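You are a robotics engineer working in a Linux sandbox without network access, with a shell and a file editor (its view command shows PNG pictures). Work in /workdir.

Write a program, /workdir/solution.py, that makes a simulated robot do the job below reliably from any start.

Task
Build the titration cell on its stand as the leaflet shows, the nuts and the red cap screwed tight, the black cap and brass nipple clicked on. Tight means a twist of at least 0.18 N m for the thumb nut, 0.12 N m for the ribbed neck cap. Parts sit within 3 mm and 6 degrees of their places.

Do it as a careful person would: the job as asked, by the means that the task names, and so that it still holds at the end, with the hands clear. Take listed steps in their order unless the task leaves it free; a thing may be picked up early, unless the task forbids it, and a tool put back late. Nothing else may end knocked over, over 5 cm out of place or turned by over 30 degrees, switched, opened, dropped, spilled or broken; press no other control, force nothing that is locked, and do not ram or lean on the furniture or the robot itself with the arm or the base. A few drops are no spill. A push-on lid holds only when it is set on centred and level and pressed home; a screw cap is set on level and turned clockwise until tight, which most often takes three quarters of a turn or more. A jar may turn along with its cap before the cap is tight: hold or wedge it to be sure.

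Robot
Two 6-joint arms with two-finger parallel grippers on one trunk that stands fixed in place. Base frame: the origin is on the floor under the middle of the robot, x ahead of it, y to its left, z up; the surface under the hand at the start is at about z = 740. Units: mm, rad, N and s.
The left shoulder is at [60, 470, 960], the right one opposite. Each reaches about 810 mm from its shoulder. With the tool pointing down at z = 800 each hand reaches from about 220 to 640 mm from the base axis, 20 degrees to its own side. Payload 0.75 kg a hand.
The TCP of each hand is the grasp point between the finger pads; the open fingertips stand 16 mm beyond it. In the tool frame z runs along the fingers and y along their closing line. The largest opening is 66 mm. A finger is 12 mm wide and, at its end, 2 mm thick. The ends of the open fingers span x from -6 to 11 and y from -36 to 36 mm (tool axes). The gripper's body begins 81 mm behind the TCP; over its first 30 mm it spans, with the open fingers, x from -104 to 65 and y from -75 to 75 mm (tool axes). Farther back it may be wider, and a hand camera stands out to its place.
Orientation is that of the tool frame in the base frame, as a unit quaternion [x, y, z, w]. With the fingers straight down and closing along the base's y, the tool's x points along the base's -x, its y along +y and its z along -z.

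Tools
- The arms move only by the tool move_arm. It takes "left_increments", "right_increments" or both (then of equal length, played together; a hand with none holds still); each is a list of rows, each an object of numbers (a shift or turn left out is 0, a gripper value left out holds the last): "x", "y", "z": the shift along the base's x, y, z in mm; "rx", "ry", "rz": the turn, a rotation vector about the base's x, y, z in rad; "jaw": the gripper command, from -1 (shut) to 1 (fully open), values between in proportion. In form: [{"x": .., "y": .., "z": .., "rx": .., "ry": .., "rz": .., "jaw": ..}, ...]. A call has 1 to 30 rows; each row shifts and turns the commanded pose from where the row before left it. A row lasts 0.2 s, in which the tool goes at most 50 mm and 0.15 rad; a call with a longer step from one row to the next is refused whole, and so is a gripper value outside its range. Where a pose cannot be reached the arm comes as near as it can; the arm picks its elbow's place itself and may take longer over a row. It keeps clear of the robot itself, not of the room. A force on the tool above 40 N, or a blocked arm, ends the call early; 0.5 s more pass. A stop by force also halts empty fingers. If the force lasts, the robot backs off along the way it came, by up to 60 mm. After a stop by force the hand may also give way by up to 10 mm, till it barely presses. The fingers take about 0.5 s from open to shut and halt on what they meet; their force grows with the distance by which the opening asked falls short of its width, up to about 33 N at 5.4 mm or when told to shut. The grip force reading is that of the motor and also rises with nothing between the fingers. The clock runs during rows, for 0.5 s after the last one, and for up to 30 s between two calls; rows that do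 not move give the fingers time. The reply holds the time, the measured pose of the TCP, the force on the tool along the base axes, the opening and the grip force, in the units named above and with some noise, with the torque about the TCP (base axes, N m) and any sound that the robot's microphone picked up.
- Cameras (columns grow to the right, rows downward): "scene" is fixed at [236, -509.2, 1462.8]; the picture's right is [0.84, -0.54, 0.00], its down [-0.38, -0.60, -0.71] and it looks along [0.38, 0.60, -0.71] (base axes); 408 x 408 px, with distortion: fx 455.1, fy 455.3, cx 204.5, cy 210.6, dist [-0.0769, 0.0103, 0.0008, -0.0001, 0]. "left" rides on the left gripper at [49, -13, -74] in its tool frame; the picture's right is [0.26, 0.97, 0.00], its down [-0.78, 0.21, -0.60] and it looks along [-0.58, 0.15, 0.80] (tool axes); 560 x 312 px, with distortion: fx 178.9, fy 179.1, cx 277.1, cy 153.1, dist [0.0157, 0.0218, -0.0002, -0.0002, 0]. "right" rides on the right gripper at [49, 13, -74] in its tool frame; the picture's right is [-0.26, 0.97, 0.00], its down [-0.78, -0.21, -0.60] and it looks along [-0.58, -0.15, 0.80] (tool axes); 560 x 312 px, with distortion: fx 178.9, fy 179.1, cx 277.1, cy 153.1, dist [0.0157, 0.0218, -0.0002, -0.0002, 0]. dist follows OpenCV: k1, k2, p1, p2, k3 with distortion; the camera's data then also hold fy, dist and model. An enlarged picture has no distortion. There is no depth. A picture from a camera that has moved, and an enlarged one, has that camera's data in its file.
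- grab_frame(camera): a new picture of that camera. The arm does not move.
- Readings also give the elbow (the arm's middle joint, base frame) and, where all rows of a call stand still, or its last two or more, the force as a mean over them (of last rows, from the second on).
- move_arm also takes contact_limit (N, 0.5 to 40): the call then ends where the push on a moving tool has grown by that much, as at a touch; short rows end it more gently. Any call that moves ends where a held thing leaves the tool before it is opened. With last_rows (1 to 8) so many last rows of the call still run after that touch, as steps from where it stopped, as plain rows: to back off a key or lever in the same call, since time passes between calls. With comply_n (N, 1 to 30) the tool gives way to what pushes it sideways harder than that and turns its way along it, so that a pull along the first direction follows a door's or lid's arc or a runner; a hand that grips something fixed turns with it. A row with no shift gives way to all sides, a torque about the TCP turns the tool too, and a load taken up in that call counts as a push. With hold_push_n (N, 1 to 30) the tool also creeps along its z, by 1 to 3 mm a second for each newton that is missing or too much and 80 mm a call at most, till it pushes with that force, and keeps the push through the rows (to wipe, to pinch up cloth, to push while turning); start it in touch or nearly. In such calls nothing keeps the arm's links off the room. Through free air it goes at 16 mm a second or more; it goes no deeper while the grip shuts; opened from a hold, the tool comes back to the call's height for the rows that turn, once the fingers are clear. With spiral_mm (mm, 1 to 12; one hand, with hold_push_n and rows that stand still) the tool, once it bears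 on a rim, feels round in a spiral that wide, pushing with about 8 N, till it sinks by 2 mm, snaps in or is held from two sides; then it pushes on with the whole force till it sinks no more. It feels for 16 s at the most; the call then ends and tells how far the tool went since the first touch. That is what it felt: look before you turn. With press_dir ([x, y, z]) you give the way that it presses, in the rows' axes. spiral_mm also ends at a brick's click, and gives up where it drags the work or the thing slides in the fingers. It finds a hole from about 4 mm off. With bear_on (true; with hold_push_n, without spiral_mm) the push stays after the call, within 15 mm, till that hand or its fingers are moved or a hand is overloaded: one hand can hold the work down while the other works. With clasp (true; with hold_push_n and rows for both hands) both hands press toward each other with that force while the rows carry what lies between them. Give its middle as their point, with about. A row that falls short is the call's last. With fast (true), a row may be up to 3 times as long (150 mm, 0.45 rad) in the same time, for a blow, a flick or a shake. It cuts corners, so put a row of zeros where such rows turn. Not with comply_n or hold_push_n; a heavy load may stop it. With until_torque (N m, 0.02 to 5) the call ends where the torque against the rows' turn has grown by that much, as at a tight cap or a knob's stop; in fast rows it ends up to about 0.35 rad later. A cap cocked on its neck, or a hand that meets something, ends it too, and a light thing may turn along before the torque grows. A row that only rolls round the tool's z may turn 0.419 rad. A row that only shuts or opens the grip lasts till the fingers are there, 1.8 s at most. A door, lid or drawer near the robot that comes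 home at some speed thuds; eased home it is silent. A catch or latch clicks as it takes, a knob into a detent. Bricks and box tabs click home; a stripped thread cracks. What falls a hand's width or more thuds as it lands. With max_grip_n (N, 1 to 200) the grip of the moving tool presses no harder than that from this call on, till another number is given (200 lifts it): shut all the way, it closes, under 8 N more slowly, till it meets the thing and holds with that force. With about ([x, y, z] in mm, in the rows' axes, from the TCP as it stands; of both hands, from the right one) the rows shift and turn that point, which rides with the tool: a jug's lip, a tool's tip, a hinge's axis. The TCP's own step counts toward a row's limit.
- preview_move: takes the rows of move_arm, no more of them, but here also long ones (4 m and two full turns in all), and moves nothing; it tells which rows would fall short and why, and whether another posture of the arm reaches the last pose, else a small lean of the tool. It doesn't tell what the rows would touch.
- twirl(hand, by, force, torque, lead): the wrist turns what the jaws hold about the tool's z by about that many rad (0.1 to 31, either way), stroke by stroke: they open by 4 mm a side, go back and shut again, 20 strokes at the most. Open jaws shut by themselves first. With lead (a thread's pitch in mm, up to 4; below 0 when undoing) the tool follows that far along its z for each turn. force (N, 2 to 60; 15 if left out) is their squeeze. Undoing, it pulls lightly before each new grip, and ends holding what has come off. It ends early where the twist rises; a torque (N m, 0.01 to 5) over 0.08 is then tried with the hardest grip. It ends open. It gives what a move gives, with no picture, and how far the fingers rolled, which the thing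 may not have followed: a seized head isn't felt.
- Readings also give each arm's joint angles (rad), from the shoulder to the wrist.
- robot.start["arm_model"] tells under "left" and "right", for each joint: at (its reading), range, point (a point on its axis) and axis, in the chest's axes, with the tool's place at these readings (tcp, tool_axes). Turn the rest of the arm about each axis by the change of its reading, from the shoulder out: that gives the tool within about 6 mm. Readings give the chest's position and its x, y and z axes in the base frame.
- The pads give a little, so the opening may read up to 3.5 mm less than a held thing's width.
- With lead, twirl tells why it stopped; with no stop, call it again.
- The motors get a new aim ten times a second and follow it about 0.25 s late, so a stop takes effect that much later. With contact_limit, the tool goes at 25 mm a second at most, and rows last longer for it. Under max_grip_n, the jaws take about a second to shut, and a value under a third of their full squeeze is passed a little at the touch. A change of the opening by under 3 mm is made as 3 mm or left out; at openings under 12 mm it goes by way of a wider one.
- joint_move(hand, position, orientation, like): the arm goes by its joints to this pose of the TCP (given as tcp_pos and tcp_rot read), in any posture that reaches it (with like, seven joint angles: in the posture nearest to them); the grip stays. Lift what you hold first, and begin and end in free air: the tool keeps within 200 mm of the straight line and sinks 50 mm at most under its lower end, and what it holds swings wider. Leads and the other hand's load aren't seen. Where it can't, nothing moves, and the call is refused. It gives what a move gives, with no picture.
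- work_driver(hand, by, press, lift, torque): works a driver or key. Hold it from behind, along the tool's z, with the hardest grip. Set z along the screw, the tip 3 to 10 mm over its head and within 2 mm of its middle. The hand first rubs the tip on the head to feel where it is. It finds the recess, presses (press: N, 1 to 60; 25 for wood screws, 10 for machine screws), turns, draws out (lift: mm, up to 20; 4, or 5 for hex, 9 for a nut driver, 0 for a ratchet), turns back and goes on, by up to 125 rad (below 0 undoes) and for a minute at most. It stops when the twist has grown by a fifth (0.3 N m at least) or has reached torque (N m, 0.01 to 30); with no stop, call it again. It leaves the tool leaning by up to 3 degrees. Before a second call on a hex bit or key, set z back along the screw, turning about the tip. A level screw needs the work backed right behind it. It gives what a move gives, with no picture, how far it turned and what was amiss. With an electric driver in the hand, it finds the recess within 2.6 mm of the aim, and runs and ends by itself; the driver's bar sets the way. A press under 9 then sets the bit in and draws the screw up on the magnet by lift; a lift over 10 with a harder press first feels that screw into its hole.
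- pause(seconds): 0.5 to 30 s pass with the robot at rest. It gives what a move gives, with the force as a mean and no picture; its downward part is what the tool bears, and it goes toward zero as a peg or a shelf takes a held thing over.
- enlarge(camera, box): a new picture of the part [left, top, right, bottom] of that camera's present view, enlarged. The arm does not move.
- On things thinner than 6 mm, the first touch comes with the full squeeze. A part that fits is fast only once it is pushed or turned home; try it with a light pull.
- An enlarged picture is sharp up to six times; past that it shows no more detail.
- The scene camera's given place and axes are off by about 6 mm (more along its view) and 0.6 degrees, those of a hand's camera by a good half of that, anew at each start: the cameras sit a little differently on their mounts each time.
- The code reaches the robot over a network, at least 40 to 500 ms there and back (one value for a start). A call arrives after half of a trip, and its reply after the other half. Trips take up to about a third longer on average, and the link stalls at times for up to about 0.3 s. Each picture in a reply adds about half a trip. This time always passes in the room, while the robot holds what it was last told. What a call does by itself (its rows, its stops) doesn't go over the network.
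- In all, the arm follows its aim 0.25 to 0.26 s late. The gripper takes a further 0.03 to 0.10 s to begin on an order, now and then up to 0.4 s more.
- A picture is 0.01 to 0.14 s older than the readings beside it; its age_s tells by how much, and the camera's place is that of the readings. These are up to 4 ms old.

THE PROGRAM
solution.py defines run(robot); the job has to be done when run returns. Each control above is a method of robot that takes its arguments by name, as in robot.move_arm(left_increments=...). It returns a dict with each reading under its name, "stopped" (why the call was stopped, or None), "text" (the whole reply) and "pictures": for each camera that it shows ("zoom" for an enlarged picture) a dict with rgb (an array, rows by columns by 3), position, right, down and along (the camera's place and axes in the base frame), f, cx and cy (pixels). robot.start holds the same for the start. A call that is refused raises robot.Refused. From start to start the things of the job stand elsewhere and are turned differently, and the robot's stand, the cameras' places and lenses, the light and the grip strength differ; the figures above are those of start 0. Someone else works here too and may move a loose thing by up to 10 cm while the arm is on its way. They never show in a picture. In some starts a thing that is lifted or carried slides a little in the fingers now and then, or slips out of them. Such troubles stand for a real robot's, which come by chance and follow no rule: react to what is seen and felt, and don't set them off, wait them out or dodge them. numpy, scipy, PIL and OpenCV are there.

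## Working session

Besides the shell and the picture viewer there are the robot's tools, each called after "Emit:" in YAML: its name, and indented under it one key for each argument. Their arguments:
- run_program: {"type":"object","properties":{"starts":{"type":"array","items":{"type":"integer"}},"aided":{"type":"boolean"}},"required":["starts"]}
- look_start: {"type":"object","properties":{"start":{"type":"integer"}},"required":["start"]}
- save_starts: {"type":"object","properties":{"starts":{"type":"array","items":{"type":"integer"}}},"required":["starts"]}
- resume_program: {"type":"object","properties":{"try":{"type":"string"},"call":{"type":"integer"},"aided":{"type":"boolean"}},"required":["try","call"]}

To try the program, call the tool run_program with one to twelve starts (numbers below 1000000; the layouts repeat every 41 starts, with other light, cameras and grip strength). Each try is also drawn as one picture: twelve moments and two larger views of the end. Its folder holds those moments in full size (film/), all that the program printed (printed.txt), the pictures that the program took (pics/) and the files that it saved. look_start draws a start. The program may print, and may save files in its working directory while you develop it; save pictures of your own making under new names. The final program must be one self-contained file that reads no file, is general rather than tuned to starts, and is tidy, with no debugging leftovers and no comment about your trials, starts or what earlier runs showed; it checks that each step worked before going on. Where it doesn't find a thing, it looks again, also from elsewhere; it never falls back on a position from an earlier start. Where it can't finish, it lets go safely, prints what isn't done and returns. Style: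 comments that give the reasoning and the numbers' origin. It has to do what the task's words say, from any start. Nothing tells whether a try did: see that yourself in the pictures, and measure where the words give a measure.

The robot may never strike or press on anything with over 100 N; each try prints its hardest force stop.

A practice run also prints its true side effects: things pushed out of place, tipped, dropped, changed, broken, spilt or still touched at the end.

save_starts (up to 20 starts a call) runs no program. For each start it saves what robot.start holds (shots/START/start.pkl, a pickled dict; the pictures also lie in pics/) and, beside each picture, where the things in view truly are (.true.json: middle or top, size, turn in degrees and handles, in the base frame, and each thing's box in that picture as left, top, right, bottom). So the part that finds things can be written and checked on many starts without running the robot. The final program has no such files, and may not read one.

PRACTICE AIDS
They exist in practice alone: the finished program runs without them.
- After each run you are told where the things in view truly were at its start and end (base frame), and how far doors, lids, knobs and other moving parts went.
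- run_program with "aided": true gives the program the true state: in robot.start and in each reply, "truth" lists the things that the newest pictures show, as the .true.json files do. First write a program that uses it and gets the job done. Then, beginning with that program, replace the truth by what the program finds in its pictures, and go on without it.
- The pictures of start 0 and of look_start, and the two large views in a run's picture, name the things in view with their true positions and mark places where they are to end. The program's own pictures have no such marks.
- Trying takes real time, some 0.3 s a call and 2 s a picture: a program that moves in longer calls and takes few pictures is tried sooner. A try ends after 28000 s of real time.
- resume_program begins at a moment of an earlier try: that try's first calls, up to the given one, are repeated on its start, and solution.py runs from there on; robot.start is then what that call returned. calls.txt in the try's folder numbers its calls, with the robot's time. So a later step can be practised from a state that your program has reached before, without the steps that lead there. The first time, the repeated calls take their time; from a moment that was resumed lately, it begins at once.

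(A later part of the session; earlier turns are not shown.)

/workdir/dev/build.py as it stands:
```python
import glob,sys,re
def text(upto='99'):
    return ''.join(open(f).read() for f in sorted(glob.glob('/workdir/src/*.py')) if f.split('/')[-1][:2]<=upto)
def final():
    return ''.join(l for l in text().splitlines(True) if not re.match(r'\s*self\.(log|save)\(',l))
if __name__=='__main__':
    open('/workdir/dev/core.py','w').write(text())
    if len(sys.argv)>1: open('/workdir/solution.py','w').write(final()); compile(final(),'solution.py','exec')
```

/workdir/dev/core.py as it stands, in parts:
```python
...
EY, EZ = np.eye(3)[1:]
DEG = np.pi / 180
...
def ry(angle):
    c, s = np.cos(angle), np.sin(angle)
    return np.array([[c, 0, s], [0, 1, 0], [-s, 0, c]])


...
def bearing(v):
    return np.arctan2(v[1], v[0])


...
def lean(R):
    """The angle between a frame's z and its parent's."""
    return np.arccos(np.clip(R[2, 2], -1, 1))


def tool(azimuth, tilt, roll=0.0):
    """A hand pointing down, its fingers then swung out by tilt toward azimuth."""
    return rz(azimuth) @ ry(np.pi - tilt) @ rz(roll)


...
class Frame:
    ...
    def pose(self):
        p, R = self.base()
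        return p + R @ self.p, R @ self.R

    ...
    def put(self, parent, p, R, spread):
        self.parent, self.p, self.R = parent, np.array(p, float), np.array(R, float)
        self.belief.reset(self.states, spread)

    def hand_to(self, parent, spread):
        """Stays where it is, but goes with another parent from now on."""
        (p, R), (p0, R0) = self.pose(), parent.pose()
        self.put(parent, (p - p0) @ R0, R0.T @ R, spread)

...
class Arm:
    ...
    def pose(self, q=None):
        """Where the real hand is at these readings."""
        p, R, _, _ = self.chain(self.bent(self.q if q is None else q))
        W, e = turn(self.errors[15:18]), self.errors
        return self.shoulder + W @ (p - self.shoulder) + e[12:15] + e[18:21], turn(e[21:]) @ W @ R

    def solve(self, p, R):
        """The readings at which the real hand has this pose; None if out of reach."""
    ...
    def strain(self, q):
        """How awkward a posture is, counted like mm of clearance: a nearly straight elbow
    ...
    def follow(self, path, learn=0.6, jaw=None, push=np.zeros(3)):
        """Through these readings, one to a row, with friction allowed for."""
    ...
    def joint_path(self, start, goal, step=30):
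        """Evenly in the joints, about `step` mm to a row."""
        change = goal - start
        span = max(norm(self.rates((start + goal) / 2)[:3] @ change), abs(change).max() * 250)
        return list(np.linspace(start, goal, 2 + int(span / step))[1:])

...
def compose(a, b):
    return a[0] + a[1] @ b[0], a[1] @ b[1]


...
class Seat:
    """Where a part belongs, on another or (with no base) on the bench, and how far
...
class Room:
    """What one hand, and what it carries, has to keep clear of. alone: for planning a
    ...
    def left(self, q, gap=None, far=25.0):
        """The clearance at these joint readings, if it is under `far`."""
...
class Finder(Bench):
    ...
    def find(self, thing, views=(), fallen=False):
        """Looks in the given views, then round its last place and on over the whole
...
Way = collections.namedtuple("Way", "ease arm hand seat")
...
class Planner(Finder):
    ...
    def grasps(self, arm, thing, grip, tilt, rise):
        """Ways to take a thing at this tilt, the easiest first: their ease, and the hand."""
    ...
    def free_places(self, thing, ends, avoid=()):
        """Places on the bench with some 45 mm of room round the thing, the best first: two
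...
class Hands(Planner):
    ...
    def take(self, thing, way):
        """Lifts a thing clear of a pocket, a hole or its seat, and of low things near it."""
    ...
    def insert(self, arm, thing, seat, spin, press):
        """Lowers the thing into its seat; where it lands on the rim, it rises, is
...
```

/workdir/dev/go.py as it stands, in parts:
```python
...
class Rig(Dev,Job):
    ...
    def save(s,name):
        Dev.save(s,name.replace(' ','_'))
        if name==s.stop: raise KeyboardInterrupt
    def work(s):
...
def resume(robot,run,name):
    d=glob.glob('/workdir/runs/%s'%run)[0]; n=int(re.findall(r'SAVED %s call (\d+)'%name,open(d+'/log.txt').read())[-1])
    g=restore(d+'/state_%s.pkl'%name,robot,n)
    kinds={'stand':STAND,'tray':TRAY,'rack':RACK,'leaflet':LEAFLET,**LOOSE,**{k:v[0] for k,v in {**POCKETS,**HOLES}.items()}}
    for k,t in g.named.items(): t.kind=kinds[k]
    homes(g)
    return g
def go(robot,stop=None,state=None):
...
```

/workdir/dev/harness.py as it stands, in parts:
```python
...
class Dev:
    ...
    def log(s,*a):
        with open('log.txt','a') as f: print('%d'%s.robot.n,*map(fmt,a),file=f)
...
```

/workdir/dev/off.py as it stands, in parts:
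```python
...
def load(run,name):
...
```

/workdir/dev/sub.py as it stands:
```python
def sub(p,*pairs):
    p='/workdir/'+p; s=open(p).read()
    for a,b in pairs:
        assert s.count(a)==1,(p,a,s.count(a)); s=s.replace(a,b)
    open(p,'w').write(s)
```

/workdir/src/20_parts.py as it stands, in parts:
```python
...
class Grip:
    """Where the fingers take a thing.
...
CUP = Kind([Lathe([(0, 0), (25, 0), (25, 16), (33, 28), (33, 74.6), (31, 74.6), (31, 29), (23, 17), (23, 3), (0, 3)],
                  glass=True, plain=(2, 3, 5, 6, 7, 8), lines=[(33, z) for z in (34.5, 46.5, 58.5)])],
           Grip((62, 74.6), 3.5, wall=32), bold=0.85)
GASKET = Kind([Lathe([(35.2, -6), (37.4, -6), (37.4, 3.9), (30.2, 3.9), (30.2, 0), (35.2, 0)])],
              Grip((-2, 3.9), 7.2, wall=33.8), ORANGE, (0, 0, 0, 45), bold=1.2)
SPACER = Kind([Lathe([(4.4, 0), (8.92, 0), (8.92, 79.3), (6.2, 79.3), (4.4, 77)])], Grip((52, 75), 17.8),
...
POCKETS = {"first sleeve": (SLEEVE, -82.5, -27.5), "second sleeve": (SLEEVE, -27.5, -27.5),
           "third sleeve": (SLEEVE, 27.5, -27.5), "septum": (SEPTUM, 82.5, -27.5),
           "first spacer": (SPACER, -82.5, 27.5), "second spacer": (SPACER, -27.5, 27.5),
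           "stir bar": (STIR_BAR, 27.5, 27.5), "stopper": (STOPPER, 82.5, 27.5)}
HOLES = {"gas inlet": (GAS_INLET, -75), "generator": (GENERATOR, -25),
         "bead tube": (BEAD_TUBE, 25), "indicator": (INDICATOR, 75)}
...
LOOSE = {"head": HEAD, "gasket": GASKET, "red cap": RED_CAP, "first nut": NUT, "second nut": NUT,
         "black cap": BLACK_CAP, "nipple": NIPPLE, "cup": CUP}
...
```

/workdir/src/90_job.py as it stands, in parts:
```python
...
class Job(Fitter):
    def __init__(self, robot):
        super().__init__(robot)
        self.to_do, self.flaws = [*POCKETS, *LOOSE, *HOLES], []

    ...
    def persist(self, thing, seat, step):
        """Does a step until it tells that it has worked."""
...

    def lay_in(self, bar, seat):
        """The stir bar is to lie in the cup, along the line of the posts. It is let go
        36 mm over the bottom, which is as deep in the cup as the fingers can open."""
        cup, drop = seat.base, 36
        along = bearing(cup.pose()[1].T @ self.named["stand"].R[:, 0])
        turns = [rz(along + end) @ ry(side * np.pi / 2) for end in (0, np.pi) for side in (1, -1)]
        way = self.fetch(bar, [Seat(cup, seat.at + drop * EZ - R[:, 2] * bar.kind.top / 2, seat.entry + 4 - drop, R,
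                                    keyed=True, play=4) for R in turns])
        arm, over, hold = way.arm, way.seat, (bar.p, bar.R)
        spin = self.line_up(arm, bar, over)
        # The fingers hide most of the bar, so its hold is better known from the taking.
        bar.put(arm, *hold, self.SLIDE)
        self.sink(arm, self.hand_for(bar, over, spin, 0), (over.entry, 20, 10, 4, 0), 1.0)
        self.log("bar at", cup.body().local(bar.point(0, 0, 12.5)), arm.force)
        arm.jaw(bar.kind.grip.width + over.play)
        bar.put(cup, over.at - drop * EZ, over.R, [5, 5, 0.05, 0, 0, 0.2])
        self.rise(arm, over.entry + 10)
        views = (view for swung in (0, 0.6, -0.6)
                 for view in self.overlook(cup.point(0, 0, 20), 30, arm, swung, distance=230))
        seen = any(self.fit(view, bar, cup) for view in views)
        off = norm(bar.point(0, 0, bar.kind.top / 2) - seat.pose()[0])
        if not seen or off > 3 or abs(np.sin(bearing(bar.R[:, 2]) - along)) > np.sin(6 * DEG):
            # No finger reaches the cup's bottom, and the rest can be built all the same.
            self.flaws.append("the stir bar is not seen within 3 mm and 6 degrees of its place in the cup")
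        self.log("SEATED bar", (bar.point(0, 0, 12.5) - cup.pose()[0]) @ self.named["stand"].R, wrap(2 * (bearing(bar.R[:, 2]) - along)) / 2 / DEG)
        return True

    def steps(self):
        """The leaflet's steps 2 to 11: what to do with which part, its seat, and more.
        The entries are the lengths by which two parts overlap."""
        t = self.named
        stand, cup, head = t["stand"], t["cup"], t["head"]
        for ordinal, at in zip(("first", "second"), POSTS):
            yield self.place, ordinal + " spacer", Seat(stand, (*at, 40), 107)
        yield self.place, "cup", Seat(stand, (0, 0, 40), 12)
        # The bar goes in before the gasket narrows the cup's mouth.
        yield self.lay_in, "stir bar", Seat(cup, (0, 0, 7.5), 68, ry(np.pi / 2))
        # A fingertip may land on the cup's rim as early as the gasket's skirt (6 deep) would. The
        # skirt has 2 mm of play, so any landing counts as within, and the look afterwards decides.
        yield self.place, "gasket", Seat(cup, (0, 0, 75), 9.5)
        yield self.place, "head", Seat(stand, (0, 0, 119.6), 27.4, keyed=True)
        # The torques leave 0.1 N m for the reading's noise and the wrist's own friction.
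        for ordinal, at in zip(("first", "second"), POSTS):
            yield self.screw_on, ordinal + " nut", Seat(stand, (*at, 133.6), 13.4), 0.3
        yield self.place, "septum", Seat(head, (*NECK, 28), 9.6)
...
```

```bash
cd /workdir; cat src/70_find.py src/30_belief.py; cat dev/go.py dev/stub.py
```

```text
# ----------------------------------------------------------------------------
# Finding things whose place is not known.
# ----------------------------------------------------------------------------

# How well one view tells the pose of a thing that is propped up on another.
PROPPED_SPREAD = [5, 5, 6, 0.12, 0.12, 0.08]
# A pose, and the share of a thing's outline that lies on edges there.
Match = collections.namedtuple("Match", "share pose")
NO_MATCH = Match(0.0, None)


def better(*matches):
    return max(matches, key=lambda match: match.share)


def is_propped(kind, R):
    return all(abs(lean(R) - lean(rest)) > 0.01 for rest in kind.rests())


def lying_spread(kind, R):
    """How well the place of a thing is known that has been found or set down."""
    if is_propped(kind, R):
        return PROPPED_SPREAD
    on_side = abs(R[2, 2]) < 0.7
    return [2.5, 2.5, 0.05 + 0.4 * on_side, 0.03 * on_side, 0.03 * on_side, 0.02 * kind.keyed + 0.1 * on_side]


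class Finder(Bench):
    # A thing in full view shows edges along 0.5 to 0.75 of its outline;
    # laid on some other thing, the outline gets 0.4 at most.
    SURE, LIKELY, MAYBE = 0.6, 0.45, 0.3
    # Points whose views, about 200 by 350 mm each, cover the bench with overlap.
    GRID = [np.array([x, y, TABLE + 10]) for i, y in enumerate((400, 220, 40, -70, -220))
            for x in (380, 520, 660)[::(-1) ** i]]

    def overlook(self, target, margin=105, arm=None, swung=0.0, tilt=0.15, roll=0.0, distance=330):
        """Views from high above, as steep as the arm's reach allows: one, or none."""
        arm = arm or (self.left if target[1] > 0 else self.right)
        camera, tilts = arm.camera, np.r_[np.arange(tilt, 1.0, 0.15), np.arange(tilt, -0.5, -0.15)[1:]]
        with contextlib.suppress(Hitch):
            self.park(arm.other)
            room = Room(self, arm)
            for tilt in tilts:
                R = tool(bearing(target - arm.shoulder) + swung, tilt, roll)
                q = arm.solve(target - R @ (camera.p + camera.R @ SIGHT * distance), R)
                if arm.strain(q) < 4 and room.left(q, OPENING) >= 22:
                    self.go(arm, q, OPENING)
                    return [camera.shoot(target[None], margin)]
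        return []

    def taken(self, kind, pose, depth):
        """True if a thing could not lie there: so deep within another, or where one like it is."""
        surface, middle = kind.skin @ pose[1].T + pose[0], Body(kind.solids, *pose).middle
        return any(t.body().clearance(surface, 0) < -depth or t.kind is kind and norm(t.body().middle - middle) < 15
                   for t in self.things)

    def settle(self, thing, family, view, p, R, propped=False):
        """How well the thing, and what stands in it, can be made to fit from this guess."""
        thing.put(None, p, R, PROPPED_SPREAD if propped else [4, 4, 1, 0.01, 0.01, 0.04])
        fit = Fit(view, family, self.blockers(view, family)).run(1)
        whole = sum(len(view.outline(body, [], -np.inf)[0]) for body in fit.bodies)
        found = fit.bodies[0].moved(fit.twist[:6], fit.bodies[0].middle)
        share = fit.support @ fit.count / (fit.count.sum() + 0.4 * (whole - fit.count.sum()))
        match = Match(share, (np.r_[found.p[:2], p[2]], turn(EZ * fit.twist[5]) @ R))
        if propped:
            # With more freedom an outline fits better by chance, too.
            match = Match(share - 0.04, (found.p, found.R))
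        return NO_MATCH if self.taken(thing.kind, match.pose, 6 if propped else 3) else match

    def match(self, thing, family, view, pixel, floor, rests, propped):
        """The best match of the thing, resting on the floor in one of these ways, with its patch near the pixel."""
        kind, guesses = thing.kind, []
        patch, reach = kind.patch[:3], (6 + 0.5 * kind.patch[3]) * view.scale()
        for rest in rests:
            # A turn by one step moves the outline by 7 px, the width of an edge in the maps.
            size = norm((kind.skin - patch) @ rest[:2].T).max() * view.scale()
            turns = int(2 * np.pi * size / 7) if kind.keyed or abs(rest[2, 2]) < 0.99 else 1
            height = floor - ((kind.skin - patch) @ rest[2]).min()
            for R in (rz(2 * np.pi * i / turns) @ rest for i in range(turns)):
                P, T = view.outline(Body(kind.solids, view.hit(pixel, height) - R @ patch, R), [], -reach)
                for score, shift in view.shifts(P, T, reach, 1) if len(P) > 7 else ():
                    guesses.append((score * len(P) ** 0.5, view.hit(pixel + shift, height) - R @ patch, R))
        best, tried = NO_MATCH, []
        for _, p, R in sorted(guesses, key=lambda guess: -guess[0]):
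            if (len(tried) < 3 + 3 * propped and all(abs(R - other).max() > 0.15 for other in tried)
                    and not self.taken(kind, (p, R), 10)):
                tried.append(R)
                best = better(best, self.settle(thing, family, view, p, R, propped))
        if kind.keyed and best.share > self.MAYBE:
            # The two ends of the tray, the rack or the head differ only by what stands on them.
            best = better(best, self.settle(thing, family, view, best.pose[0], best.pose[1] @ rz(np.pi), propped))
        return best

    def pick_out(self, thing, family, views, fallen):
        """The best match among the likeliest patches of some views."""
        kind, best = thing.kind, NO_MATCH
        shelves = [(t.body(), solid) for t in self.things for solid in t.kind.solids
                   if fallen and isinstance(solid, Block) and lean(t.pose()[1]) < 0.1]
        blobs = [(view, *blob) for view in views
                 for blob in view.blobs(kind.colour, kind.patch[3], self.blockers(view, family), shelves)]
        blobs.sort(key=lambda blob: -blob[1])
        tries = [(blob, [np.eye(3)], False) for blob in blobs[:6]]
        if fallen:
            tries = [(blob, kind.rests(), False) for blob in blobs[:10]]
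            tries += [(blob, kind.leans(), True) for blob in blobs[:3 if kind.colour else 0]]
        for (view, _, pixel, floor), rests, propped in tries:
            best = better(best, self.match(thing, family, view, pixel, floor, rests, propped))
            self.log("  blob", thing.name, _, views.index(view), propped, best.share, best.pose and best.pose[0], best.pose and lean(best.pose[1]) / DEG)
            if best.share > self.SURE:
                break
        return best

    def find(self, thing, views=(), fallen=False):
        """Looks in the given views, then round its last place and on over the whole
        bench, and then all over again from other sides. What has fallen may lie on
        any of its sides, and on other things."""
        family, last = self.family(thing), np.r_[thing.pose()[0][:2], TABLE + 10]
        self.things = [t for t in self.things if t not in family]
        points = [last] + sorted(self.GRID, key=lambda point: norm(point - last))
        fresh = ((self.overlook(point, 115, swung=swung, tilt=tilt), sweep)
                 for sweep, (swung, tilt) in enumerate(((0, 0.15), (0.6, 0.45), (-0.6, 0.45))) for point in points)
        best = NO_MATCH
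        for views, sweep in itertools.chain([(views, 0)], fresh):
            match = self.pick_out(thing, family, views, fallen)
            # A look from nearer tells a true match from a chance one.
            if self.MAYBE < match.share and (fallen or match.share < self.SURE):
                body = Body(thing.kind.solids, *match.pose)
                for view in self.overlook(body.middle, body.size + 15, tilt=0.3, distance=200 + body.size):
                    again = self.settle(thing, family, view, *match.pose, is_propped(thing.kind, match.pose[1]))
                    match = better(again, self.pick_out(thing, family, [view], fallen))
            self.log("find", thing.name, match.share, match.pose and match.pose[0])
            # Once the whole bench has shown nothing better, a fainter match will do.
            best = better(best, match)
            if best.share > self.LIKELY - 0.04 * sweep:
                thing.put(None, *best.pose, lying_spread(thing.kind, best.pose[1]))
                self.things += family
                if fallen:
                    body = thing.body()
                    for view in self.overlook(body.middle, body.size + 15, None, 0.6, 0.6, distance=200 + body.size):
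                        self.fit(view, thing)
                return
        raise Trouble("the %s is nowhere to be seen" % thing.name)

    def calibrate(self, stand):
        """Finds each arm's errors by looking at the stand from unlike postures."""
        stand.loosen([25, 25, 0, 0, 0, 0.06])
        for arm in self.arms:
            seen = 0
            # The first views are fitted far from the truth; they are taken again at the end.
            for tilt, swung, roll in ((0.1, 0, 0), (0.7, -0.4, 0.5), (0.6, 0.4, -0.6), (0.3, 0.3, 1.2),
                                      (0.4, -0.3, -1.2), (0.75, 0, 0), (0.1, 0, 0)):
                for view in self.overlook(stand.point(0, 0, 60), 95, arm, swung, tilt, roll, 290):
                    seen += self.fit(view, stand)
            if seen < 4:
                raise Trouble("the %s hand's camera does not make out the stand" % arm.side)

    def find_leaflet(self):
        """It leans by 30 degrees at the far end of the hands' reach, and only has to
        be kept clear of. Its panels look alike, so the fit is begun at several places."""
        leaflet = self.add("leaflet", LEAFLET)
        guesses = [(None, (720, y, TABLE + 3), ry(30 * DEG)) for y in range(-40, 260, 35)]
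        for tilt, arm in itertools.product((0.9, 0.7, 0.5), self.arms):
            for view in self.overlook(np.array([760, 130, 850.0]), 280, arm, tilt=tilt, distance=480):
                if self.try_out(view, leaflet, guesses, [15, 12, 2, 0.005, 0.01, 0.04]):
                    self.log("leaflet", leaflet.p)
                    self.things.append(leaflet)
                    return

    def survey(self):
        stand = self.add("stand", STAND)
        self.find(stand)
        # Its two long sides are alike but for the label, which faces the worker.
        if stand.R[0, 1] < 0:
            stand.R = stand.R @ rz(np.pi)
        self.calibrate(stand)
        self.find_leaflet()
        tray, rack = self.add("tray", TRAY), self.add("rack", RACK)
        for name, (kind, x, y) in POCKETS.items():
            self.add(name, kind, Seat(tray, (x, y, 4 - kind.foot), 6))
        for name, (kind, x) in HOLES.items():
            self.add(name, kind, Seat(rack, (x, 0, RACK.top), -kind.foot))
        views = [view for point in self.GRID for view in self.overlook(point)]
        for thing in [tray, rack] + [self.add(name, kind) for name, kind in LOOSE.items()]:
            self.find(thing, views)


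# ----------------------------------------------------------------------------
# What is known, and how well. One Kalman filter holds the errors of the arms'
# readings, of the cameras' mounts and of the place of every thing, so that
# each picture both finds things and calibrates the robot.
# ----------------------------------------------------------------------------

class Belief:
    def __init__(self):
        self.cov = np.zeros((0, 0))
        self.owners = []

    def enlist(self, owner, spread):
        first = len(self.cov)
        owner.belief, owner.states = self, slice(first, first + len(spread))
        self.cov = np.pad(self.cov, (0, len(spread)))
        self.owners.append(owner)
        self.reset(owner.states, spread)

    def reset(self, states, spread):
        self.fade(states, 0.0, spread)

    def fade(self, states, keep, spread):
        """Keeps a share of what is known of these states; the rest is new chance."""
        self.cov[states] *= keep
        self.cov[:, states] *= keep
        self.cov[states, states] += (1 - keep ** 2) * np.diag(np.square(spread))

    def update(self, A, prior, found, information):
        """The quantities A x, whose covariance was `prior`, came out as
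        `found` in a fit that added this much information."""
        gain = np.linalg.solve(prior, A @ self.cov).T
        after = np.linalg.inv(np.linalg.inv(prior) + information)
        change = gain @ found
        self.cov -= gain @ (prior - after) @ gain.T
        self.cov = (self.cov + self.cov.T) / 2
        for owner in self.owners:
            owner.absorb(change[owner.states])


class Frame:
    """A pose in a parent's axes; its six states are a shift and a turn."""

    def __init__(self, belief, parent, p, R, spread):
        self.parent, self.p, self.R = parent, np.array(p, float), np.array(R, float)
        belief.enlist(self, spread)

    def base(self):
        return self.parent.pose() if self.parent else (np.zeros(3), np.eye(3))

    def pose(self):
        p, R = self.base()
        return p + R @ self.p, R @ self.R

    def point(self, *local):
        p, R = self.pose()
        return p + R @ local

    def jacobian(self, about):
        """How the states shift the point `about` of this frame, and turn it."""
        J = self.parent.jacobian(about) if self.parent else np.zeros((6, len(self.belief.cov)))
        p, R = self.base()
        J[:, self.states] += twist_map(p + R @ self.p, R, about)
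        return J

    def absorb(self, change):
        self.p, self.R = self.p + change[:3], turn(change[3:]) @ self.R

    def put(self, parent, p, R, spread):
        self.parent, self.p, self.R = parent, np.array(p, float), np.array(R, float)
        self.belief.reset(self.states, spread)

    def hand_to(self, parent, spread):
        """Stays where it is, but goes with another parent from now on."""
        (p, R), (p0, R0) = self.pose(), parent.pose()
        self.put(parent, (p - p0) @ R0, R0.T @ R, spread)

    def loosen(self, spread):
        self.belief.cov[self.states, self.states] += np.diag(np.square(spread))

    def supports(self):
        """Itself, what it rests on, and so on down to the bench."""
        return [self] + (self.parent.supports() if self.parent else [])

    def rides_on(self, other):
        return self is other or (self.parent is not None and self.parent.rides_on(other))


class Body:
    """Solids at a pose."""

    def __init__(self, solids, p, R):
        self.solids, self.p, self.R = solids, p, R
        self.corners = np.vstack([s.corners for s in solids]) @ R.T + p
        low, high = self.corners.min(0), self.corners.max(0)
        self.middle, self.size = (low + high) / 2, norm(high - low) / 2

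    def moved(self, twist, about):
        W = turn(twist[3:])
        return Body(self.solids, about + W @ (self.p - about) + twist[:3], W @ self.R)

    def local(self, P):
        return (P - self.p) @ self.R

    def edges(self, eye, step):
        found = [s.edges(self.local(eye), step) for s in self.solids if s.drawn]
        P, T, N = (np.vstack(a) @ self.R.T for a in zip(*found))
        return P + self.p, T, N

    def hides(self, eye, P):
        hidden = np.zeros(len(P), bool)
        near = np.flatnonzero(norm(np.cross(unit(P - eye), self.middle - eye)) < self.size)
        for solid in self.solids if len(near) else ():
            hidden[near] |= solid.hides(self.local(eye), self.local(P[near]))
        return hidden

    def clearance(self, P, far):
        """The least distance to the points, or `far` if that is less."""
        Q = self.local(P[norm(P - self.middle) < self.size + far])
        for solid in self.solids if len(Q) else ():
            near = ((Q > solid.corners.min(0) - far) & (Q < solid.corners.max(0) + far)).all(1)
            if near.any():
                far = min(far, solid.distance(Q[near]).min())
        return far


class Thing(Frame):
    """A thing of the job. Its home is the pocket or hole that it comes from, if any."""

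    def __init__(self, belief, name, kind, home):
        super().__init__(belief, None, np.zeros(3), np.eye(3), np.zeros(6))
        self.name, self.kind, self.home = name, kind, home

    def body(self):
        return Body(self.kind.solids, *self.pose())
from harness import *
import traceback,glob,re
class Rig(Dev,Job):
    stop=None
    def save(s,name):
        Dev.save(s,name.replace(' ','_'))
        if name==s.stop: raise KeyboardInterrupt
    def work(s):
        if not hasattr(s,'done'): s.done=[]
        if not hasattr(s,'to_do'): s.to_do=[n for n in [*POCKETS,*LOOSE,*HOLES] if n not in s.done]
        if not s.done:
            s.survey(); s.done.append('survey'); s.save('survey')
        stand=s.named['stand']
        if 'stand' not in s.done:
            s.persist(stand,None,lambda: s.pull_near(stand)); s.done.append('stand'); s.save('stand')
        for step in s.steps():
            if step[1] not in s.done:
                s.fit_part(*step); s.done.append(step[1]); s.save(step[1])
        s.withdraw()
def homes(g):
    for t in g.named.values():
        if isinstance(t.home,tuple): t.home=Seat(*t.home,6 if t.home[0].name=='tray' else -t.kind.foot)
def resume(robot,run,name):
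    d=glob.glob('/workdir/runs/%s'%run)[0]; n=int(re.findall(r'SAVED %s call (\d+)'%name,open(d+'/log.txt').read())[-1])
    g=restore(d+'/state_%s.pkl'%name,robot,n)
    kinds={'stand':STAND,'tray':TRAY,'rack':RACK,'leaflet':LEAFLET,**LOOSE,**{k:v[0] for k,v in {**POCKETS,**HOLES}.items()}}
    for k,t in g.named.items(): t.kind=kinds[k]
    homes(g)
    return g
def go(robot,stop=None,state=None):
    if state: g=resume(robot,*state)
    else: g=Rig(Log(robot))
    g.stop=stop
    if not hasattr(g,'flaws'): g.flaws=[]
    try: g.work(); print('ALL DONE',g.flaws)
    except KeyboardInterrupt: print('stopped after',stop)
    except Exception as e:
        g.log('FAILED',traceback.format_exc()); g.save('failed'); print('FAILED after',g.done[-1:],repr(e)); g.withdraw()
    g.log('cpu',time.process_time())
    return g
import sys; sys.path.insert(0,'/workdir/dev')
from go import *
def run(robot): go(robot)
```

```bash
cd /workdir; cat dev/land2.py; python3 dev/land2.py 2>&1 | tail -80; grep -h "SEATED bar\|bar at" runs/06[34]*/log.txt | head -50
```

```text
import sys,glob,re,numpy as np,cv2
sys.path.insert(0,'/workdir/dev')
import kin
from scipy.spatial.transform import Rotation as Rot
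ENT={'sleeve':12.5,'septum':9.6}
pts={}
for d in sorted(glob.glob('/workdir/runs/%s*'%sys.argv[1])):
    try: L={n:r for n,_,_,r,_ in kin.load(d)}
    except Exception: continue
    name=None
    for l in open(d+'/log.txt'):
        m=re.search(r'plan (\w+ sleeve|septum).*?(left|right)',l)
        if m: side=m[2]
        m=re.search(r'SAVED (\w+)_over',l)
        if m:
            name=m[1] if m[1].split('_')[-1] in ENT else None; att=0; rec=[]; continue
        if not name: continue
        m=re.search(r'^(\d+) +lower (\S+) (\S+) \[(.*?)\]',l)
        if m: rec.append((float(m[3]),np.array(m[4].split(),float),int(m[1])))
        elif rec and re.match(r'\d+\.\d+ ',l):
            e=ENT[name.split('_')[-1]]; ok=rec[-1][0]<e-2.5
            near=[r for r in rec if r[0]<e+.7]
            if near and att<2 and near[0][2] in L:
                z=Rot.from_quat(L[near[0][2]][side+'_tcp_rot']).as_matrix()[:,2]; u=z[:2]/np.linalg.norm(z[:2]); v=np.array([-u[1],u[0]])
                tilt=np.degrees(np.arccos(-z[2]))
                pts.setdefault((name.split('_')[-1],side),[]).append((near[0][1][:2]@u,near[0][1][:2]@v,ok,att,tilt))
            att+=1; rec=[]
            if ok: name=None
ims=[]
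for k,v in sorted(pts.items()):
    im=np.full((400,400,3),255,np.uint8); S=70
    for r in (1,2): cv2.circle(im,(200,200),r*S,(200,200,200),1)
    cv2.line(im,(200,0),(200,400),(200,200,200))
    for x,y,ok,att,t in v: cv2.circle(im,(int(200+x*S),int(200-y*S)),4,(0,160,0) if ok else (0,0,255),-1 if att==0 else 1)
    cv2.putText(im,'%s %s %d/%d tilt %.0f'%(*k,sum(p[2] for p in v),len(v),np.mean([p[4] for p in v])),(3,14),0,.5,(0,0,0),1); ims.append(im)
cv2.imwrite('/tmp/m.png',np.hstack(ims))
Traceback (most recent call last):
  File "/workdir/dev/land2.py", line 7, in <module>
    for d in sorted(glob.glob('/workdir/runs/%s*'%sys.argv[1])):
                                                  ~~~~~~~~^^^
IndexError: list index out of range
286 bar at [-0.1  0.6 41.6] [ 1.8 -1.9  1.3]
292 SEATED bar [-0.9 -0.6  7.5] -0.28
251 bar at [ 0.6  0.1 42.9] [0.3 0.  1.9]
257 SEATED bar [-0.7  1.4  7.5] -0.36
251 bar at [ 0.2 -0.3 43.8] [ 0.2 -1.2  1.7]
257 SEATED bar [ 1.2 -0.1  7.5] 0.22
277 bar at [ 0.7 -0.1 44.9] [ 1.1 -1.1  1.1]
283 SEATED bar [ 0.7 -1.2  7.5] 0.36
256 bar at [ 0.5 -0.2 43. ] [1.6 2.8 1.6]
262 SEATED bar [ 0.3 -0.1  7.5] 1.00
284 bar at [-0.1 -0.  43.5] [ 1.3 -1.4  1.3]
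290 SEATED bar [-2.  -0.6  7.5] -0.17
254 bar at [-0.5  0.7 41.8] [-2.3  2.1  0.8]
260 SEATED bar [-0.7  1.1  7.5] 0.75
262 bar at [ 0.2 -0.6 42.4] [2.3 2.6 1.6]
268 SEATED bar [-1.3 -1.7  7.5] 3.56
258 bar at [ 0.7  0.3 45.3] [-2.9  1.7  1.3]
264 SEATED bar [-1.7  1.4  7.5] -0.01
248 bar at [-0.5 -0.6 43.6] [ 1.1 -1.5  1.7]
254 SEATED bar [1.8 0.4 7.5] 0.35
249 bar at [-0.1 -0.  40.7] [2.1 3.5 2.1]
255 SEATED bar [-0.6  0.4  7.5] 0.74
250 bar at [ 0.3  0.4 43.8] [ 0.9 -1.8  1.8]
256 SEATED bar [-1.3  1.   7.5] -1.13
276 bar at [-0.3 -0.1 42.7] [-3.7  4.8  0.5]
282 SEATED bar [0.2 0.5 7.5] -1.42
257 bar at [-0.9  0.5 43.2] [0.1 1.  1.1]
263 SEATED bar [-1.1 -0.1  7.5] 0.16
250 bar at [ 0.6 -0.1 44.9] [ 1.3 -1.   1.8]
256 SEATED bar [-0.8  0.3  7.5] -0.46
263 bar at [ 0.4  0.3 43.8] [ 1.5 -1.   1.6]
269 SEATED bar [0.3 0.1 7.5] -0.84
260 bar at [ 0.1  0.8 41.7] [-4.6 -5.6  0.1]
266 SEATED bar [0.4 1.2 7.5] 0.78
253 bar at [-0.4  0.2 43.2] [-0.6  1.2  1.4]
259 SEATED bar [0.4 1.  7.5] -1.40
281 bar at [ 0.2  0.3 43.3] [ 0.7 -1.5  1.9]
287 SEATED bar [-0.8  0.2  7.5] -0.66
262 bar at [ 0.4  0.4 43.1] [ 1.  -0.3  1.6]
268 SEATED bar [ 1.  -0.5  7.5] 1.52
262 bar at [ 1.   0.4 44.8] [-0.2 -0.7  2.9]
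268 SEATED bar [-9.5  0.5  7.5] -17.61
279 bar at [ 0.2  0.3 43.9] [ 4.6 -3.9 -0.8]
285 SEATED bar [3.6 6.3 7.5] 1.01
```

```bash
cd /workdir; for f in runs/0[3-6]*/log.txt; do a=$(grep -h "bar at" $f | tail -1); b=$(grep -h "SEATED bar" $f | tail -1); [ -n "$b" ] && echo "$(dirname $f | sed 's/runs.//') ${a#* } | ${b#* }"; done | awk '{print}' | python3 -c "
import sys,re,numpy as np
rows=[]
for l in sys.stdin:
    m=re.findall(r'\[(.*?)\]',l)
    if len(m)<3: continue
    a=np.array(m[0].split(),float); b=np.array(m[2].split(),float); ang=float(l.split()[-1])
    rows.append((l.split()[0],a,b,ang))
print(len(rows))
for n,a,b,ang in rows:
    if np.hypot(*b[:2])>2.4 or abs(ang)>4: print(n,a,b,ang)
print(np.percentile([np.hypot(*b[:2]) for _,_,b,_ in rows],[50,75,90]))
print(np.percentile([a[2] for _,a,b,_ in rows],[0,10,50,90,100]))
"
```

```text
68
043_start11 [ 0.3 -1.  44.1] [ 3.2 -2.2  7.5] -0.22
043_start5 [-0.2 -0.1 43.3] [ 2.  -3.8  7.5] 0.89
043_start7 [-0.9  0.8 45.5] [-3.1  1.5  7.5] -0.81
043_start9 [ 0.6 -0.3 44.7] [-0.7  2.5  7.5] -0.46
045_start13 [-0.  -0.  44.1] [1.7 1.7 7.5] -3.05
046_start14 [ 0.1 -0.4 42.8] [-2.4  0.2  7.5] -0.74
046_start19 [ 0.   0.4 44.6] [-2.6  0.3  7.5] 0.09
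047_start17 [-0.3  0.2 44.2] [2.5 1.1 7.5] -2.42
052_start48 [ 0.2 -1.2 41.7] [10.5  1.7  7.5] -16.89
052_start49 [-0.3  0.6 43.2] [-2.8 -0.3  7.5] 0.48
052_start54 [ 0.2  0.6 45.3] [6.6 3.7 7.5] -6.8
059_start41 [ 0.2 -0.1 39.2] [3.5 0.2 7.5] 0.71
059_start48 [-1.1  0.2 39.5] [-3.8  0.7  7.5] 1.04
059_start59 [-0.3  0.7 39.8] [-2.8  0.2  7.5] 0.3
059_start83 [ 1.3 -0.3 40.8] [2.8 0.3 7.5] 0.39
064_start98 [ 1.   0.4 44.8] [-9.5  0.5  7.5] -17.61
064_start99 [ 0.2  0.3 43.9] [3.6 6.3 7.5] 1.01
[1.29223266 2.36633111 3.61317749]
[39.1  41.36 43.3  44.83 50.9 ]
```

```bash
cd /workdir; cat > /tmp/e.py <<'EOF'
import sys; sys.path.insert(0,'dev')
from sub import sub
sub('src/20_parts.py',("Grip((-2, 3.9), 7.2","Grip((-0.3, 3.9), 7.2"))
sub('src/90_job.py',
('''    def lay_in(self, bar, seat):
        """The stir bar is to lie in the cup, along the line of the posts. It is let go
        36 mm over the bottom, which is as deep in the cup as the fingers can open."""
''','''    def pour_out(self, bar, cup, seat):
        """Tips the cup over a free place by rolling the wrist. Taken at a tilt of 51 degrees
        and held out at 80, it ends leaning by 131, and the bar slides out."""
        ways = [Way(ease, arm, hand, seat) for arm in self.arms for ease, hand in
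                self.grasps(arm, cup, CUP.grip, 51 * DEG, 40)]
        way = max(ways, key=lambda way: way.ease)
        self.log("pour", way.ease, way.arm.side)
        self.take(cup, way)
        arm, room, sweeps = way.arm, Room(self, way.arm), []
        for place, swung in itertools.product(self.free_places(cup, [seat.pose()[0]]), np.arange(-150, 151, 30) * DEG):
            # The gripper's body stands out by 104 mm on the side that comes down.
            q = arm.solve(place + 105 * EZ, tool(bearing(place - arm.shoulder) + swung, 80 * DEG))
            if q is not None:
                sweeps.append(np.linspace(q, np.r_[q[:5], q[5] - np.copysign(np.pi, q[5])], 16))
        ease, sweep = max(((min(room.left(q) - arm.strain(q) for q in sweep), sweep) for sweep in sweeps),
                          key=lambda option: option[0])
        self.log("sweep", ease, sweep[0], arm.pose(sweep[0])[0])
        self.go(arm, sweep[0])
        arm.follow([*sweep, *[sweep[-1]] * 5], learn=0)
        self.save("poured")
        bar.put(None, arm.pose()[0], bar.R, np.zeros(6))
        self.things = [t for t in self.things if t is not bar]
        arm.follow(sweep[::-1], learn=0)
        return True

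    def lay_in(self, bar, seat, cup_seat):
        """The stir bar is to lie in the cup, along the line of the posts. No finger
        reaches the bottom, so a bar that has bounced astray is poured out and laid in anew."""
        if self.drop_in(bar, seat):
            return True
        if not self.pourings:
            # The rest can be built all the same.
            self.flaws.append("the stir bar is not seen within 3 mm and 6 degrees of its place in the cup")
            return True
        self.pourings -= 1
        cup = seat.base
        self.persist(cup, cup_seat, lambda: self.pour_out(bar, cup, cup_seat))
        self.persist(cup, cup_seat, lambda: self.place(cup, cup_seat))
        self.find(bar, fallen=True)
        return False

    def drop_in(self, bar, seat):
        """Lets the bar go 36 mm over the bottom, which is as deep in the cup as the
        fingers can open. True if it is then seen in its place."""
'''),
('''        if not seen or off > 3 or abs(np.sin(bearing(bar.R[:, 2]) - along)) > np.sin(6 * DEG):
            # No finger reaches the cup's bottom, and the rest can be built all the same.
            self.flaws.append("the stir bar is not seen within 3 mm and 6 degrees of its place in the cup")
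''',''),
('''/ 2 / DEG)
        return True
''','''/ 2 / DEG)
        return seen and off < 2.8 and abs(np.sin(bearing(bar.R[:, 2]) - along)) < np.sin(5.5 * DEG)
'''),
('''        yield self.place, "cup", Seat(stand, (0, 0, 40), 12)
''','''        in_ring = Seat(stand, (0, 0, 40), 12)
        yield self.place, "cup", in_ring
'''),
('68, ry(np.pi / 2))','68, ry(np.pi / 2)), in_ring'),
('self.to_do, self.flaws = [*POCKETS, *LOOSE, *HOLES], []','self.to_do, self.flaws, self.pourings = [*POCKETS, *LOOSE, *HOLES], [], 3'),
)
sub('dev/go.py',("    if not hasattr(g,'flaws'): g.flaws=[]\n","    if not hasattr(g,'flaws'): g.flaws=[]\n    if not hasattr(g,'pourings'): g.pourings=3\n"))
EOF
python3 /tmp/e.py; python3 dev/build.py; cat dev/off.py; grep SAVED runs/064_start98/log.txt | head -12; grep SAVED runs/064_start99/log.txt | head -12; ls runs/064_start98 | head -50; cat dev/harness.py
```

```text
from go import *
class Null:
    start={}; Refused=OSError
def load(run,name):
    os.chdir('/tmp')
    d=glob.glob('/workdir/runs/%s'%run)[0]
    g=restore(d+'/state_%s.pkl'%name,Null())
    kinds={'stand':STAND,'tray':TRAY,'rack':RACK,'leaflet':LEAFLET,**LOOSE,**{k:v[0] for k,v in {**POCKETS,**HOLES}.items()}}
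    for k,t in g.named.items(): t.kind=kinds[k]
    homes(g)
    g.log=lambda *a:print(*map(fmt,a))
    return g
import kin
def pic(run,n):
    d='/workdir/runs/'+run; ns=[c[0] for c in kin.load(d) if c[1]=='enlarge']
    fs=sorted(glob.glob(d+'/pics/*_zoom.png'),key=lambda f:int(f.split('/')[-1].split('_')[0]))
    assert len(fs)==len(ns),(len(fs),len(ns))
    return cv2.imread(fs[ns.index(n)])
79 SAVED survey call 79
99 SAVED stand call 99
116 SAVED first_spacer_over call 116
138 SAVED first_spacer call 138
158 SAVED second_spacer_over call 158
178 SAVED second_spacer call 178
195 SAVED cup_over call 195
209 SAVED cup call 209
268 SAVED stir_bar call 268
285 SAVED gasket_over call 285
316 SAVED gasket_over call 316
329 SAVED gasket call 329
79 SAVED survey call 79
118 SAVED stand call 118
135 SAVED first_spacer_over call 135
157 SAVED first_spacer call 157
174 SAVED second_spacer_over call 174
196 SAVED second_spacer call 196
213 SAVED cup_over call 213
227 SAVED cup call 227
285 SAVED stir_bar call 285
303 SAVED gasket_over call 303
315 SAVED gasket call 315
332 SAVED head_over call 332
calls.txt
film
film.png
fits
loads.txt
log.pkl
log.txt
pics
printed.txt
solution.py
state_bead_tube.pkl
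state_bead_tube_over.pkl
state_black_cap.pkl
state_black_cap_over.pkl
state_cup.pkl
state_cup_over.pkl
state_first_nut.pkl
state_first_nut_over.pkl
state_first_sleeve.pkl
state_first_sleeve_over.pkl
state_first_spacer.pkl
state_first_spacer_over.pkl
state_gas_inlet.pkl
state_gas_inlet_over.pkl
state_gasket.pkl
state_gasket_over.pkl
state_generator.pkl
state_generator_over.pkl
state_head.pkl
state_head_over.pkl
state_indicator.pkl
state_indicator_over.pkl
state_lost.pkl
state_nipple.pkl
state_nipple_over.pkl
state_red_cap.pkl
state_red_cap_over.pkl
state_second_nut.pkl
state_second_nut_over.pkl
state_second_sleeve.pkl
state_second_sleeve_over.pkl
state_second_spacer.pkl
state_second_spacer_over.pkl
state_septum.pkl
state_septum_over.pkl
state_stand.pkl
state_stir_bar.pkl
state_stopper.pkl
state_stopper_over.pkl
state_survey.pkl
import sys,pickle,os,time
sys.path.insert(0,'/workdir/dev')
import core
from core import *
from kin import Log,truth
np.set_printoptions(precision=1,suppress=True,linewidth=200)
def fmt(a): return '%.2f'%a if isinstance(a,(float,np.floating)) else str(a)
def overlay(view,fit,label):
    sc=1.25; im=cv2.resize(view.image.clip(0,255).astype(np.uint8),None,fx=sc,fy=sc,interpolation=cv2.INTER_CUBIC)
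    for (P,T),col in zip(fit.outlines(fit.twist),[(255,0,255)]+[(0,255,0)]*30):
        for u in view.project(P): cv2.circle(im,tuple(np.round(((u+.5)*sc-.5)*16).astype(int)),12,col,-1,cv2.LINE_AA,4)
    cv2.putText(im,label,(3,im.shape[0]-6),0,.5,(255,255,0),1,cv2.LINE_AA); return im
class Dev:
    nfit=0
    def log(s,*a):
        with open('log.txt','a') as f: print('%d'%s.robot.n,*map(fmt,a),file=f)
    def save(s,name):
        r=s.robot; objs=[s,s.scene,*s.arms,*[a.camera for a in s.arms]]
        for o in objs: o.robot=None
        pickle.dump(s,open('state_%s.pkl'%name,'wb'))
        for o in objs: o.robot=r
        s.log('SAVED',name,'call',r.n)
def restore(path,robot,n=0):
    s=pickle.load(open(path,'rb')); r=Log(robot); r.n=n
    for o in [s,s.scene,*s.arms,*[a.camera for a in s.arms]]: o.robot=r
    for a in s.arms:
        if a.side+'_tcp_pos' in robot.start: a.note(robot.start)
    return s
_run=Fit.run
def run(f,*a,**k):
    t=time.time(); _run(f,*a,**k); r=f.view.camera.robot; Dev.nfit+=1; os.makedirs('fits',exist_ok=True)
    label='%d.%d %s %s %s %s'%(r.n,Dev.nfit,f.view.camera.name,f.things[0].name,' '.join('%.2f'%x for x in f.support[:4]),f.count[:4])
    cv2.imwrite('fits/%04d_%03d.jpg'%(r.n,Dev.nfit),overlay(f.view,f,label)[...,::-1])
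    with open('log.txt','a') as o: print(label,'d',f.twist[:3],f.twist[3:6]/DEG,'%.2fs'%(time.time()-t),file=o)
    return f
Fit.run=run

_call=Arm.call
def call(a,name,**k):
    r=_call(a,name,**k)
    if a.aim is not None and not r['stopped']:
        with open('loads.txt','a') as f: print(a.sign,*a.aim.round(5),*a.q.round(5),*r[a.side+'_ft_force'],*r[a.side+'_torque'],file=f)
    for l in r['text'].split('\n'):
        if not l.startswith(('left_','right_','chest','time_s','left joints','right joints')):
            with open('log.txt','a') as f: print(a.robot.n,'TEXT',l,file=f)
    return r
Arm.call=call
```

```bash
cd /workdir/dev; cat > /tmp/t.py <<'EOF'
import sys; sys.path.insert(0,'/workdir/dev')
from off import *
from multiprocessing import Pool
def f(d):
    g=load(d,'stir_bar'); cup=g.named['cup']; seat=Seat(g.named['stand'],(0,0,40),12); out=[d,g.named['stand'].p[:2]]
    t=time.process_time()
    for tilt in (51,46,-51):
        ways=[Way(e,a,h,seat) for a in g.arms for e,h in g.grasps(a,cup,CUP.grip,tilt*DEG,40)]
        w=max(ways,key=lambda w:w.ease); out+=[tilt,round(w.ease,1),w.arm.side]
        if tilt==51: way=w
    arm=way.arm; arm.q=arm.solve(*compose(cup.pose(),way.hand)); cup.hand_to(arm,np.zeros(6)); arm.gap=3
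    room=Room(g,arm,alone=True); sweeps=[]
    for place,swung in itertools.product(g.free_places(cup,[seat.pose()[0]]),np.arange(-150,151,30)*DEG):
        q=arm.solve(place+105*EZ,tool(bearing(place-arm.shoulder)+swung,80*DEG))
        if q is not None: sweeps.append((np.linspace(q,np.r_[q[:5],q[5]-np.copysign(np.pi,q[5])],16),swung))
    e,(s,sw)=max(((min(room.left(q)-arm.strain(q) for q in s[0]),s) for s in sweeps),key=lambda o:o[0])
    out+=[len(sweeps),round(e,1),round(sw/DEG),arm.pose(s[0])[0],s[0],'lean',max(lean(arm.pose(q)[1]@cup.R) for q in arm.joint_path(arm.q,s[0]))/DEG,time.process_time()-t]
    return ' '.join(map(fmt,out))
for l in Pool(8).map(f,[os.path.basename(d) for d in sorted(glob.glob('/workdir/runs/06[34]_*'))]): print(l)
EOF
python3 /tmp/t.py
```

```text
063_start60 [384.6  30. ] 51 5.10 right 46 5.20 right -51 3.30 left 13 9.70 60 [ 290. -200.  850.] [ 0.3  0.6  2.2  1.4  1.4 -2.9] lean 29.04 1.03
063_start82 [381.5  82.8] 51 5.20 right 46 5.40 right -51 5.00 left 14 18.80 60 [ 310. -180.  850.] [ 0.3  0.6  2.1  1.5  1.4 -2.8] lean 60.27 1.03
063_start83 [396.5  97.9] 51 5.20 right 46 5.40 right -51 5.00 left 13 18.50 30 [290. -80. 850.] [ 0.7  0.6  2.3  2.2  1.2 -2.9] lean 52.46 0.96
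063_start84 [400.  102.4] 51 5.30 right 46 5.40 right -51 5.00 left 18 19.30 -120 [ 310. -280.  850.] [ 1.   0.8  1.7 -0.7  1.9  2.8] lean 29.01 1.05
063_start89 [374.4  -3.1] 51 5.00 left 46 5.10 left -51 -inf left 16 17.40 -150 [290. 300. 850.] [ 0.5  0.9  1.5  0.3  2.1 -2.9] lean 29.01 0.95
063_start90 [402.7  91.5] 51 5.30 right 46 5.40 right -51 4.90 left 18 18.50 30 [290. -60. 850.] [ 0.7  0.6  2.2  2.3  1.2 -2.9] lean 50.23 1.03
063_start93 [401.7  90.3] 51 5.20 right 46 5.40 right -51 5.00 left 20 14.80 120 [ 290. -280.  850.] [ 0.3  0.8  1.7  0.7  1.9 -2.8] lean 75.86 1.06
063_start94 [375.9  10.5] 51 5.10 right 46 5.20 right -51 -1.30 left 12 19.10 90 [ 310. -240.  850.] [ 0.2  0.7  1.9  1.   1.7 -2.7] lean 29.01 0.93
063_start95 [423.3  95.1] 51 5.30 right 46 5.40 right -51 3.40 left 22 14.80 120 [ 290. -280.  850.] [ 0.3  0.8  1.7  0.7  1.9 -2.7] lean 69.99 1.16
063_start97 [398.2  99.4] 51 5.30 right 46 5.40 right -51 5.00 left 8 18.80 60 [ 570. -280.  850.] [ 0.   0.9  1.5  1.5  1.3 -2.5] lean 46.83 0.95
064_start100 [367.1  31.2] 51 5.10 left 46 5.10 left -51 4.40 left 16 19.50 -150 [330. 460. 850.] [-0.2  0.8  1.6  0.3  2.1 -2.9] lean 29.00 0.93
064_start101 [387.2  28.3] 51 5.10 right 46 5.20 right -51 2.90 left 13 9.70 60 [ 290. -200.  850.] [ 0.3  0.6  2.2  1.4  1.4 -2.9] lean 29.00 1.07
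064_start135 [381.5  38.1] 51 5.10 right 46 5.30 right -51 -inf left 14 19.10 90 [ 310. -180.  850.] [ 0.4  0.8  1.7  1.1  1.7 -2.6] lean 29.03 0.98
064_start85 [401.3 100.4] 51 5.30 right 46 5.40 right -51 5.00 left 12 19.30 -120 [ 330. -260.  850.] [ 1.   0.9  1.5 -0.7  2.   2.7] lean 28.98 0.95
064_start86 [401.8 105.8] 51 5.30 right 46 5.40 right -51 5.00 left 12 14.80 120 [ 290. -280.  850.] [ 0.3  0.8  1.7  0.7  1.9 -2.7] lean 70.54 0.99
064_start87 [384.   82.4] 51 5.10 right 46 5.40 right -51 5.00 left 14 19.00 90 [ 310. -180.  850.] [ 0.4  0.8  1.7  1.1  1.7 -2.6] lean 64.98 1.03
064_start88 [356.2  28.3] 51 5.00 right 46 5.10 left -51 -inf left 13 14.70 120 [ 290. -280.  850.] [ 0.3  0.8  1.7  0.7  1.9 -2.8] lean 29.02 1.03
064_start91 [392.9  34. ] 51 5.10 right 46 5.20 right -51 2.50 left 13 18.80 60 [ 310. -160.  850.] [ 0.4  0.7  2.1  1.5  1.4 -2.8] lean 67.46 1.01
064_start92 [400.4 105.9] 51 5.00 left 46 5.10 left -51 5.00 left 16 16.10 -120 [290. 260. 850.] [ 0.3  0.8  1.6  0.7  1.9 -2.7] lean 89.17 1.11
064_start96 [418.7  92.4] 51 5.30 right 46 5.40 right -51 -inf left 20 18.70 60 [350. -80. 850.] [ 0.5  0.8  1.8  1.6  1.4 -2.6] lean 50.48 1.11
064_start98 [374.2  68.7] 51 5.20 right 46 5.30 right -51 5.00 left 15 19.10 90 [ 330. -180.  850.] [ 0.4  0.8  1.7  1.   1.7 -2.6] lean 29.04 1.03
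064_start99 [414.2 101.9] 51 5.30 right 46 5.50 right -51 5.00 left 19 18.40 30 [290. -80. 850.] [ 0.7  0.6  2.3  2.3  1.2 -2.9] lean 50.66 1.18
```

```bash
cd /workdir; cat > solution.py <<'EOF'
import sys; sys.path.insert(0,'/workdir/dev')
from go import *
def run(robot): go(robot,stop='stir bar',state=('064_start98','cup'))
EOF
```

```text
(no output)
```

Emit:
resume_program:
  try: "runs/064_start98"
  call: 209

```text
start 98: the program ran to its end; ended at 466 s after 56 calls; force stops 0; side effects: none; picture: runs/065_start98/film.png
truly, at the start (base frame, mm): cell stand middle [492.0, 90.0, 813.0], turned -107.0 degrees; cell cup middle [641.0, 249.0, 777.0], turned -97.0 degrees; cell gasket middle [445.0, 234.0, 745.0], turned -92.0 degrees; cell head middle [442.0, 372.0, 754.0], turned -120.0 degrees; spacer middle [543.0, -54.0, 784.0], turned -89.0 degrees; spacer middle [544.0, -109.0, 784.0], turned -89.0 degrees; small stir bar middle [545.0, -164.0, 756.0], turned -89.0 degrees; joint sleeve middle [488.0, -56.0, 754.0], turned -89.0 degrees; joint sleeve middle [489.0, -111.0, 754.0], turned -89.0 degrees; joint sleeve middle [490.0, -166.0, 754.0], turned -89.0 degrees; septum plug middle [492.0, -221.0, 751.0], turned -89.0 degrees; generator electrode middle [665.0, -141.0, 806.0], turned -99.0 degrees; indicator electrode middle [649.0, -240.0, 810.0], turned -99.0 degrees; gas inlet middle [672.0, -92.0, 807.0], turned -99.0 degrees; bead tube middle [657.0, -190.0, 848.0], turned -99.0 degrees; vent stopper middle [547.0, -219.0, 754.0], turned -89.0 degrees
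truly, at the end (base frame, mm): cell stand middle [374.0, 68.0, 813.0], turned -103.0 degrees; cell cup middle [374.0, 69.0, 817.0], turned -128.0 degrees; cell gasket middle [445.0, 234.0, 745.0], turned -92.0 degrees; cell head middle [442.0, 372.0, 754.0], turned -120.0 degrees; spacer middle [387.0, 122.0, 820.0], turned -41.0 degrees; spacer middle [362.0, 14.0, 820.0], turned -68.0 degrees; small stir bar middle [375.0, 71.0, 788.0], turned 167.0 degrees; joint sleeve middle [487.0, -55.0, 754.0], turned -89.0 degrees; joint sleeve middle [488.0, -110.0, 754.0], turned -89.0 degrees; joint sleeve middle [489.0, -165.0, 754.0], turned -89.0 degrees; septum plug middle [490.0, -220.0, 751.0], turned -89.0 degrees; generator electrode middle [665.0, -141.0, 806.0], turned -99.0 degrees; indicator electrode middle [649.0, -240.0, 810.0], turned -99.0 degrees; gas inlet middle [672.0, -92.0, 807.0], turned -99.0 degrees; bead tube middle [657.0, -190.0, 848.0], turned -99.0 degrees; vent stopper middle [545.0, -219.0, 754.0], turned -89.0 degrees
stopped after stir bar
```

```bash
cd /workdir; cat > dev/pour.py <<'EOF'
from go import *
def force_pour(n=1,skip=False):
    old=Job.drop_in; left=[n]
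    def drop_in(s,bar,seat):
        if skip and left[0]==n:
            left[0]-=1; return False
        ok=old(s,bar,seat); left[0]-=1
        print('drop_in',ok)
        return ok and left[0]<0
    Job.drop_in=drop_in
EOF
cat > solution.py <<'EOF'
import sys; sys.path.insert(0,'/workdir/dev')
from pour import *
def run(robot):
    force_pour(1,True)
    g=resume(robot,'064_start98','stir_bar'); g.done.remove('stir bar'); g.to_do.append('stir bar'); g.pourings=3; g.flaws=[]; g.stop='stir bar'
    try: g.work()
    except KeyboardInterrupt: print('done')
    except Exception: print(traceback.format_exc())
EOF
```

```text
(no output)
```

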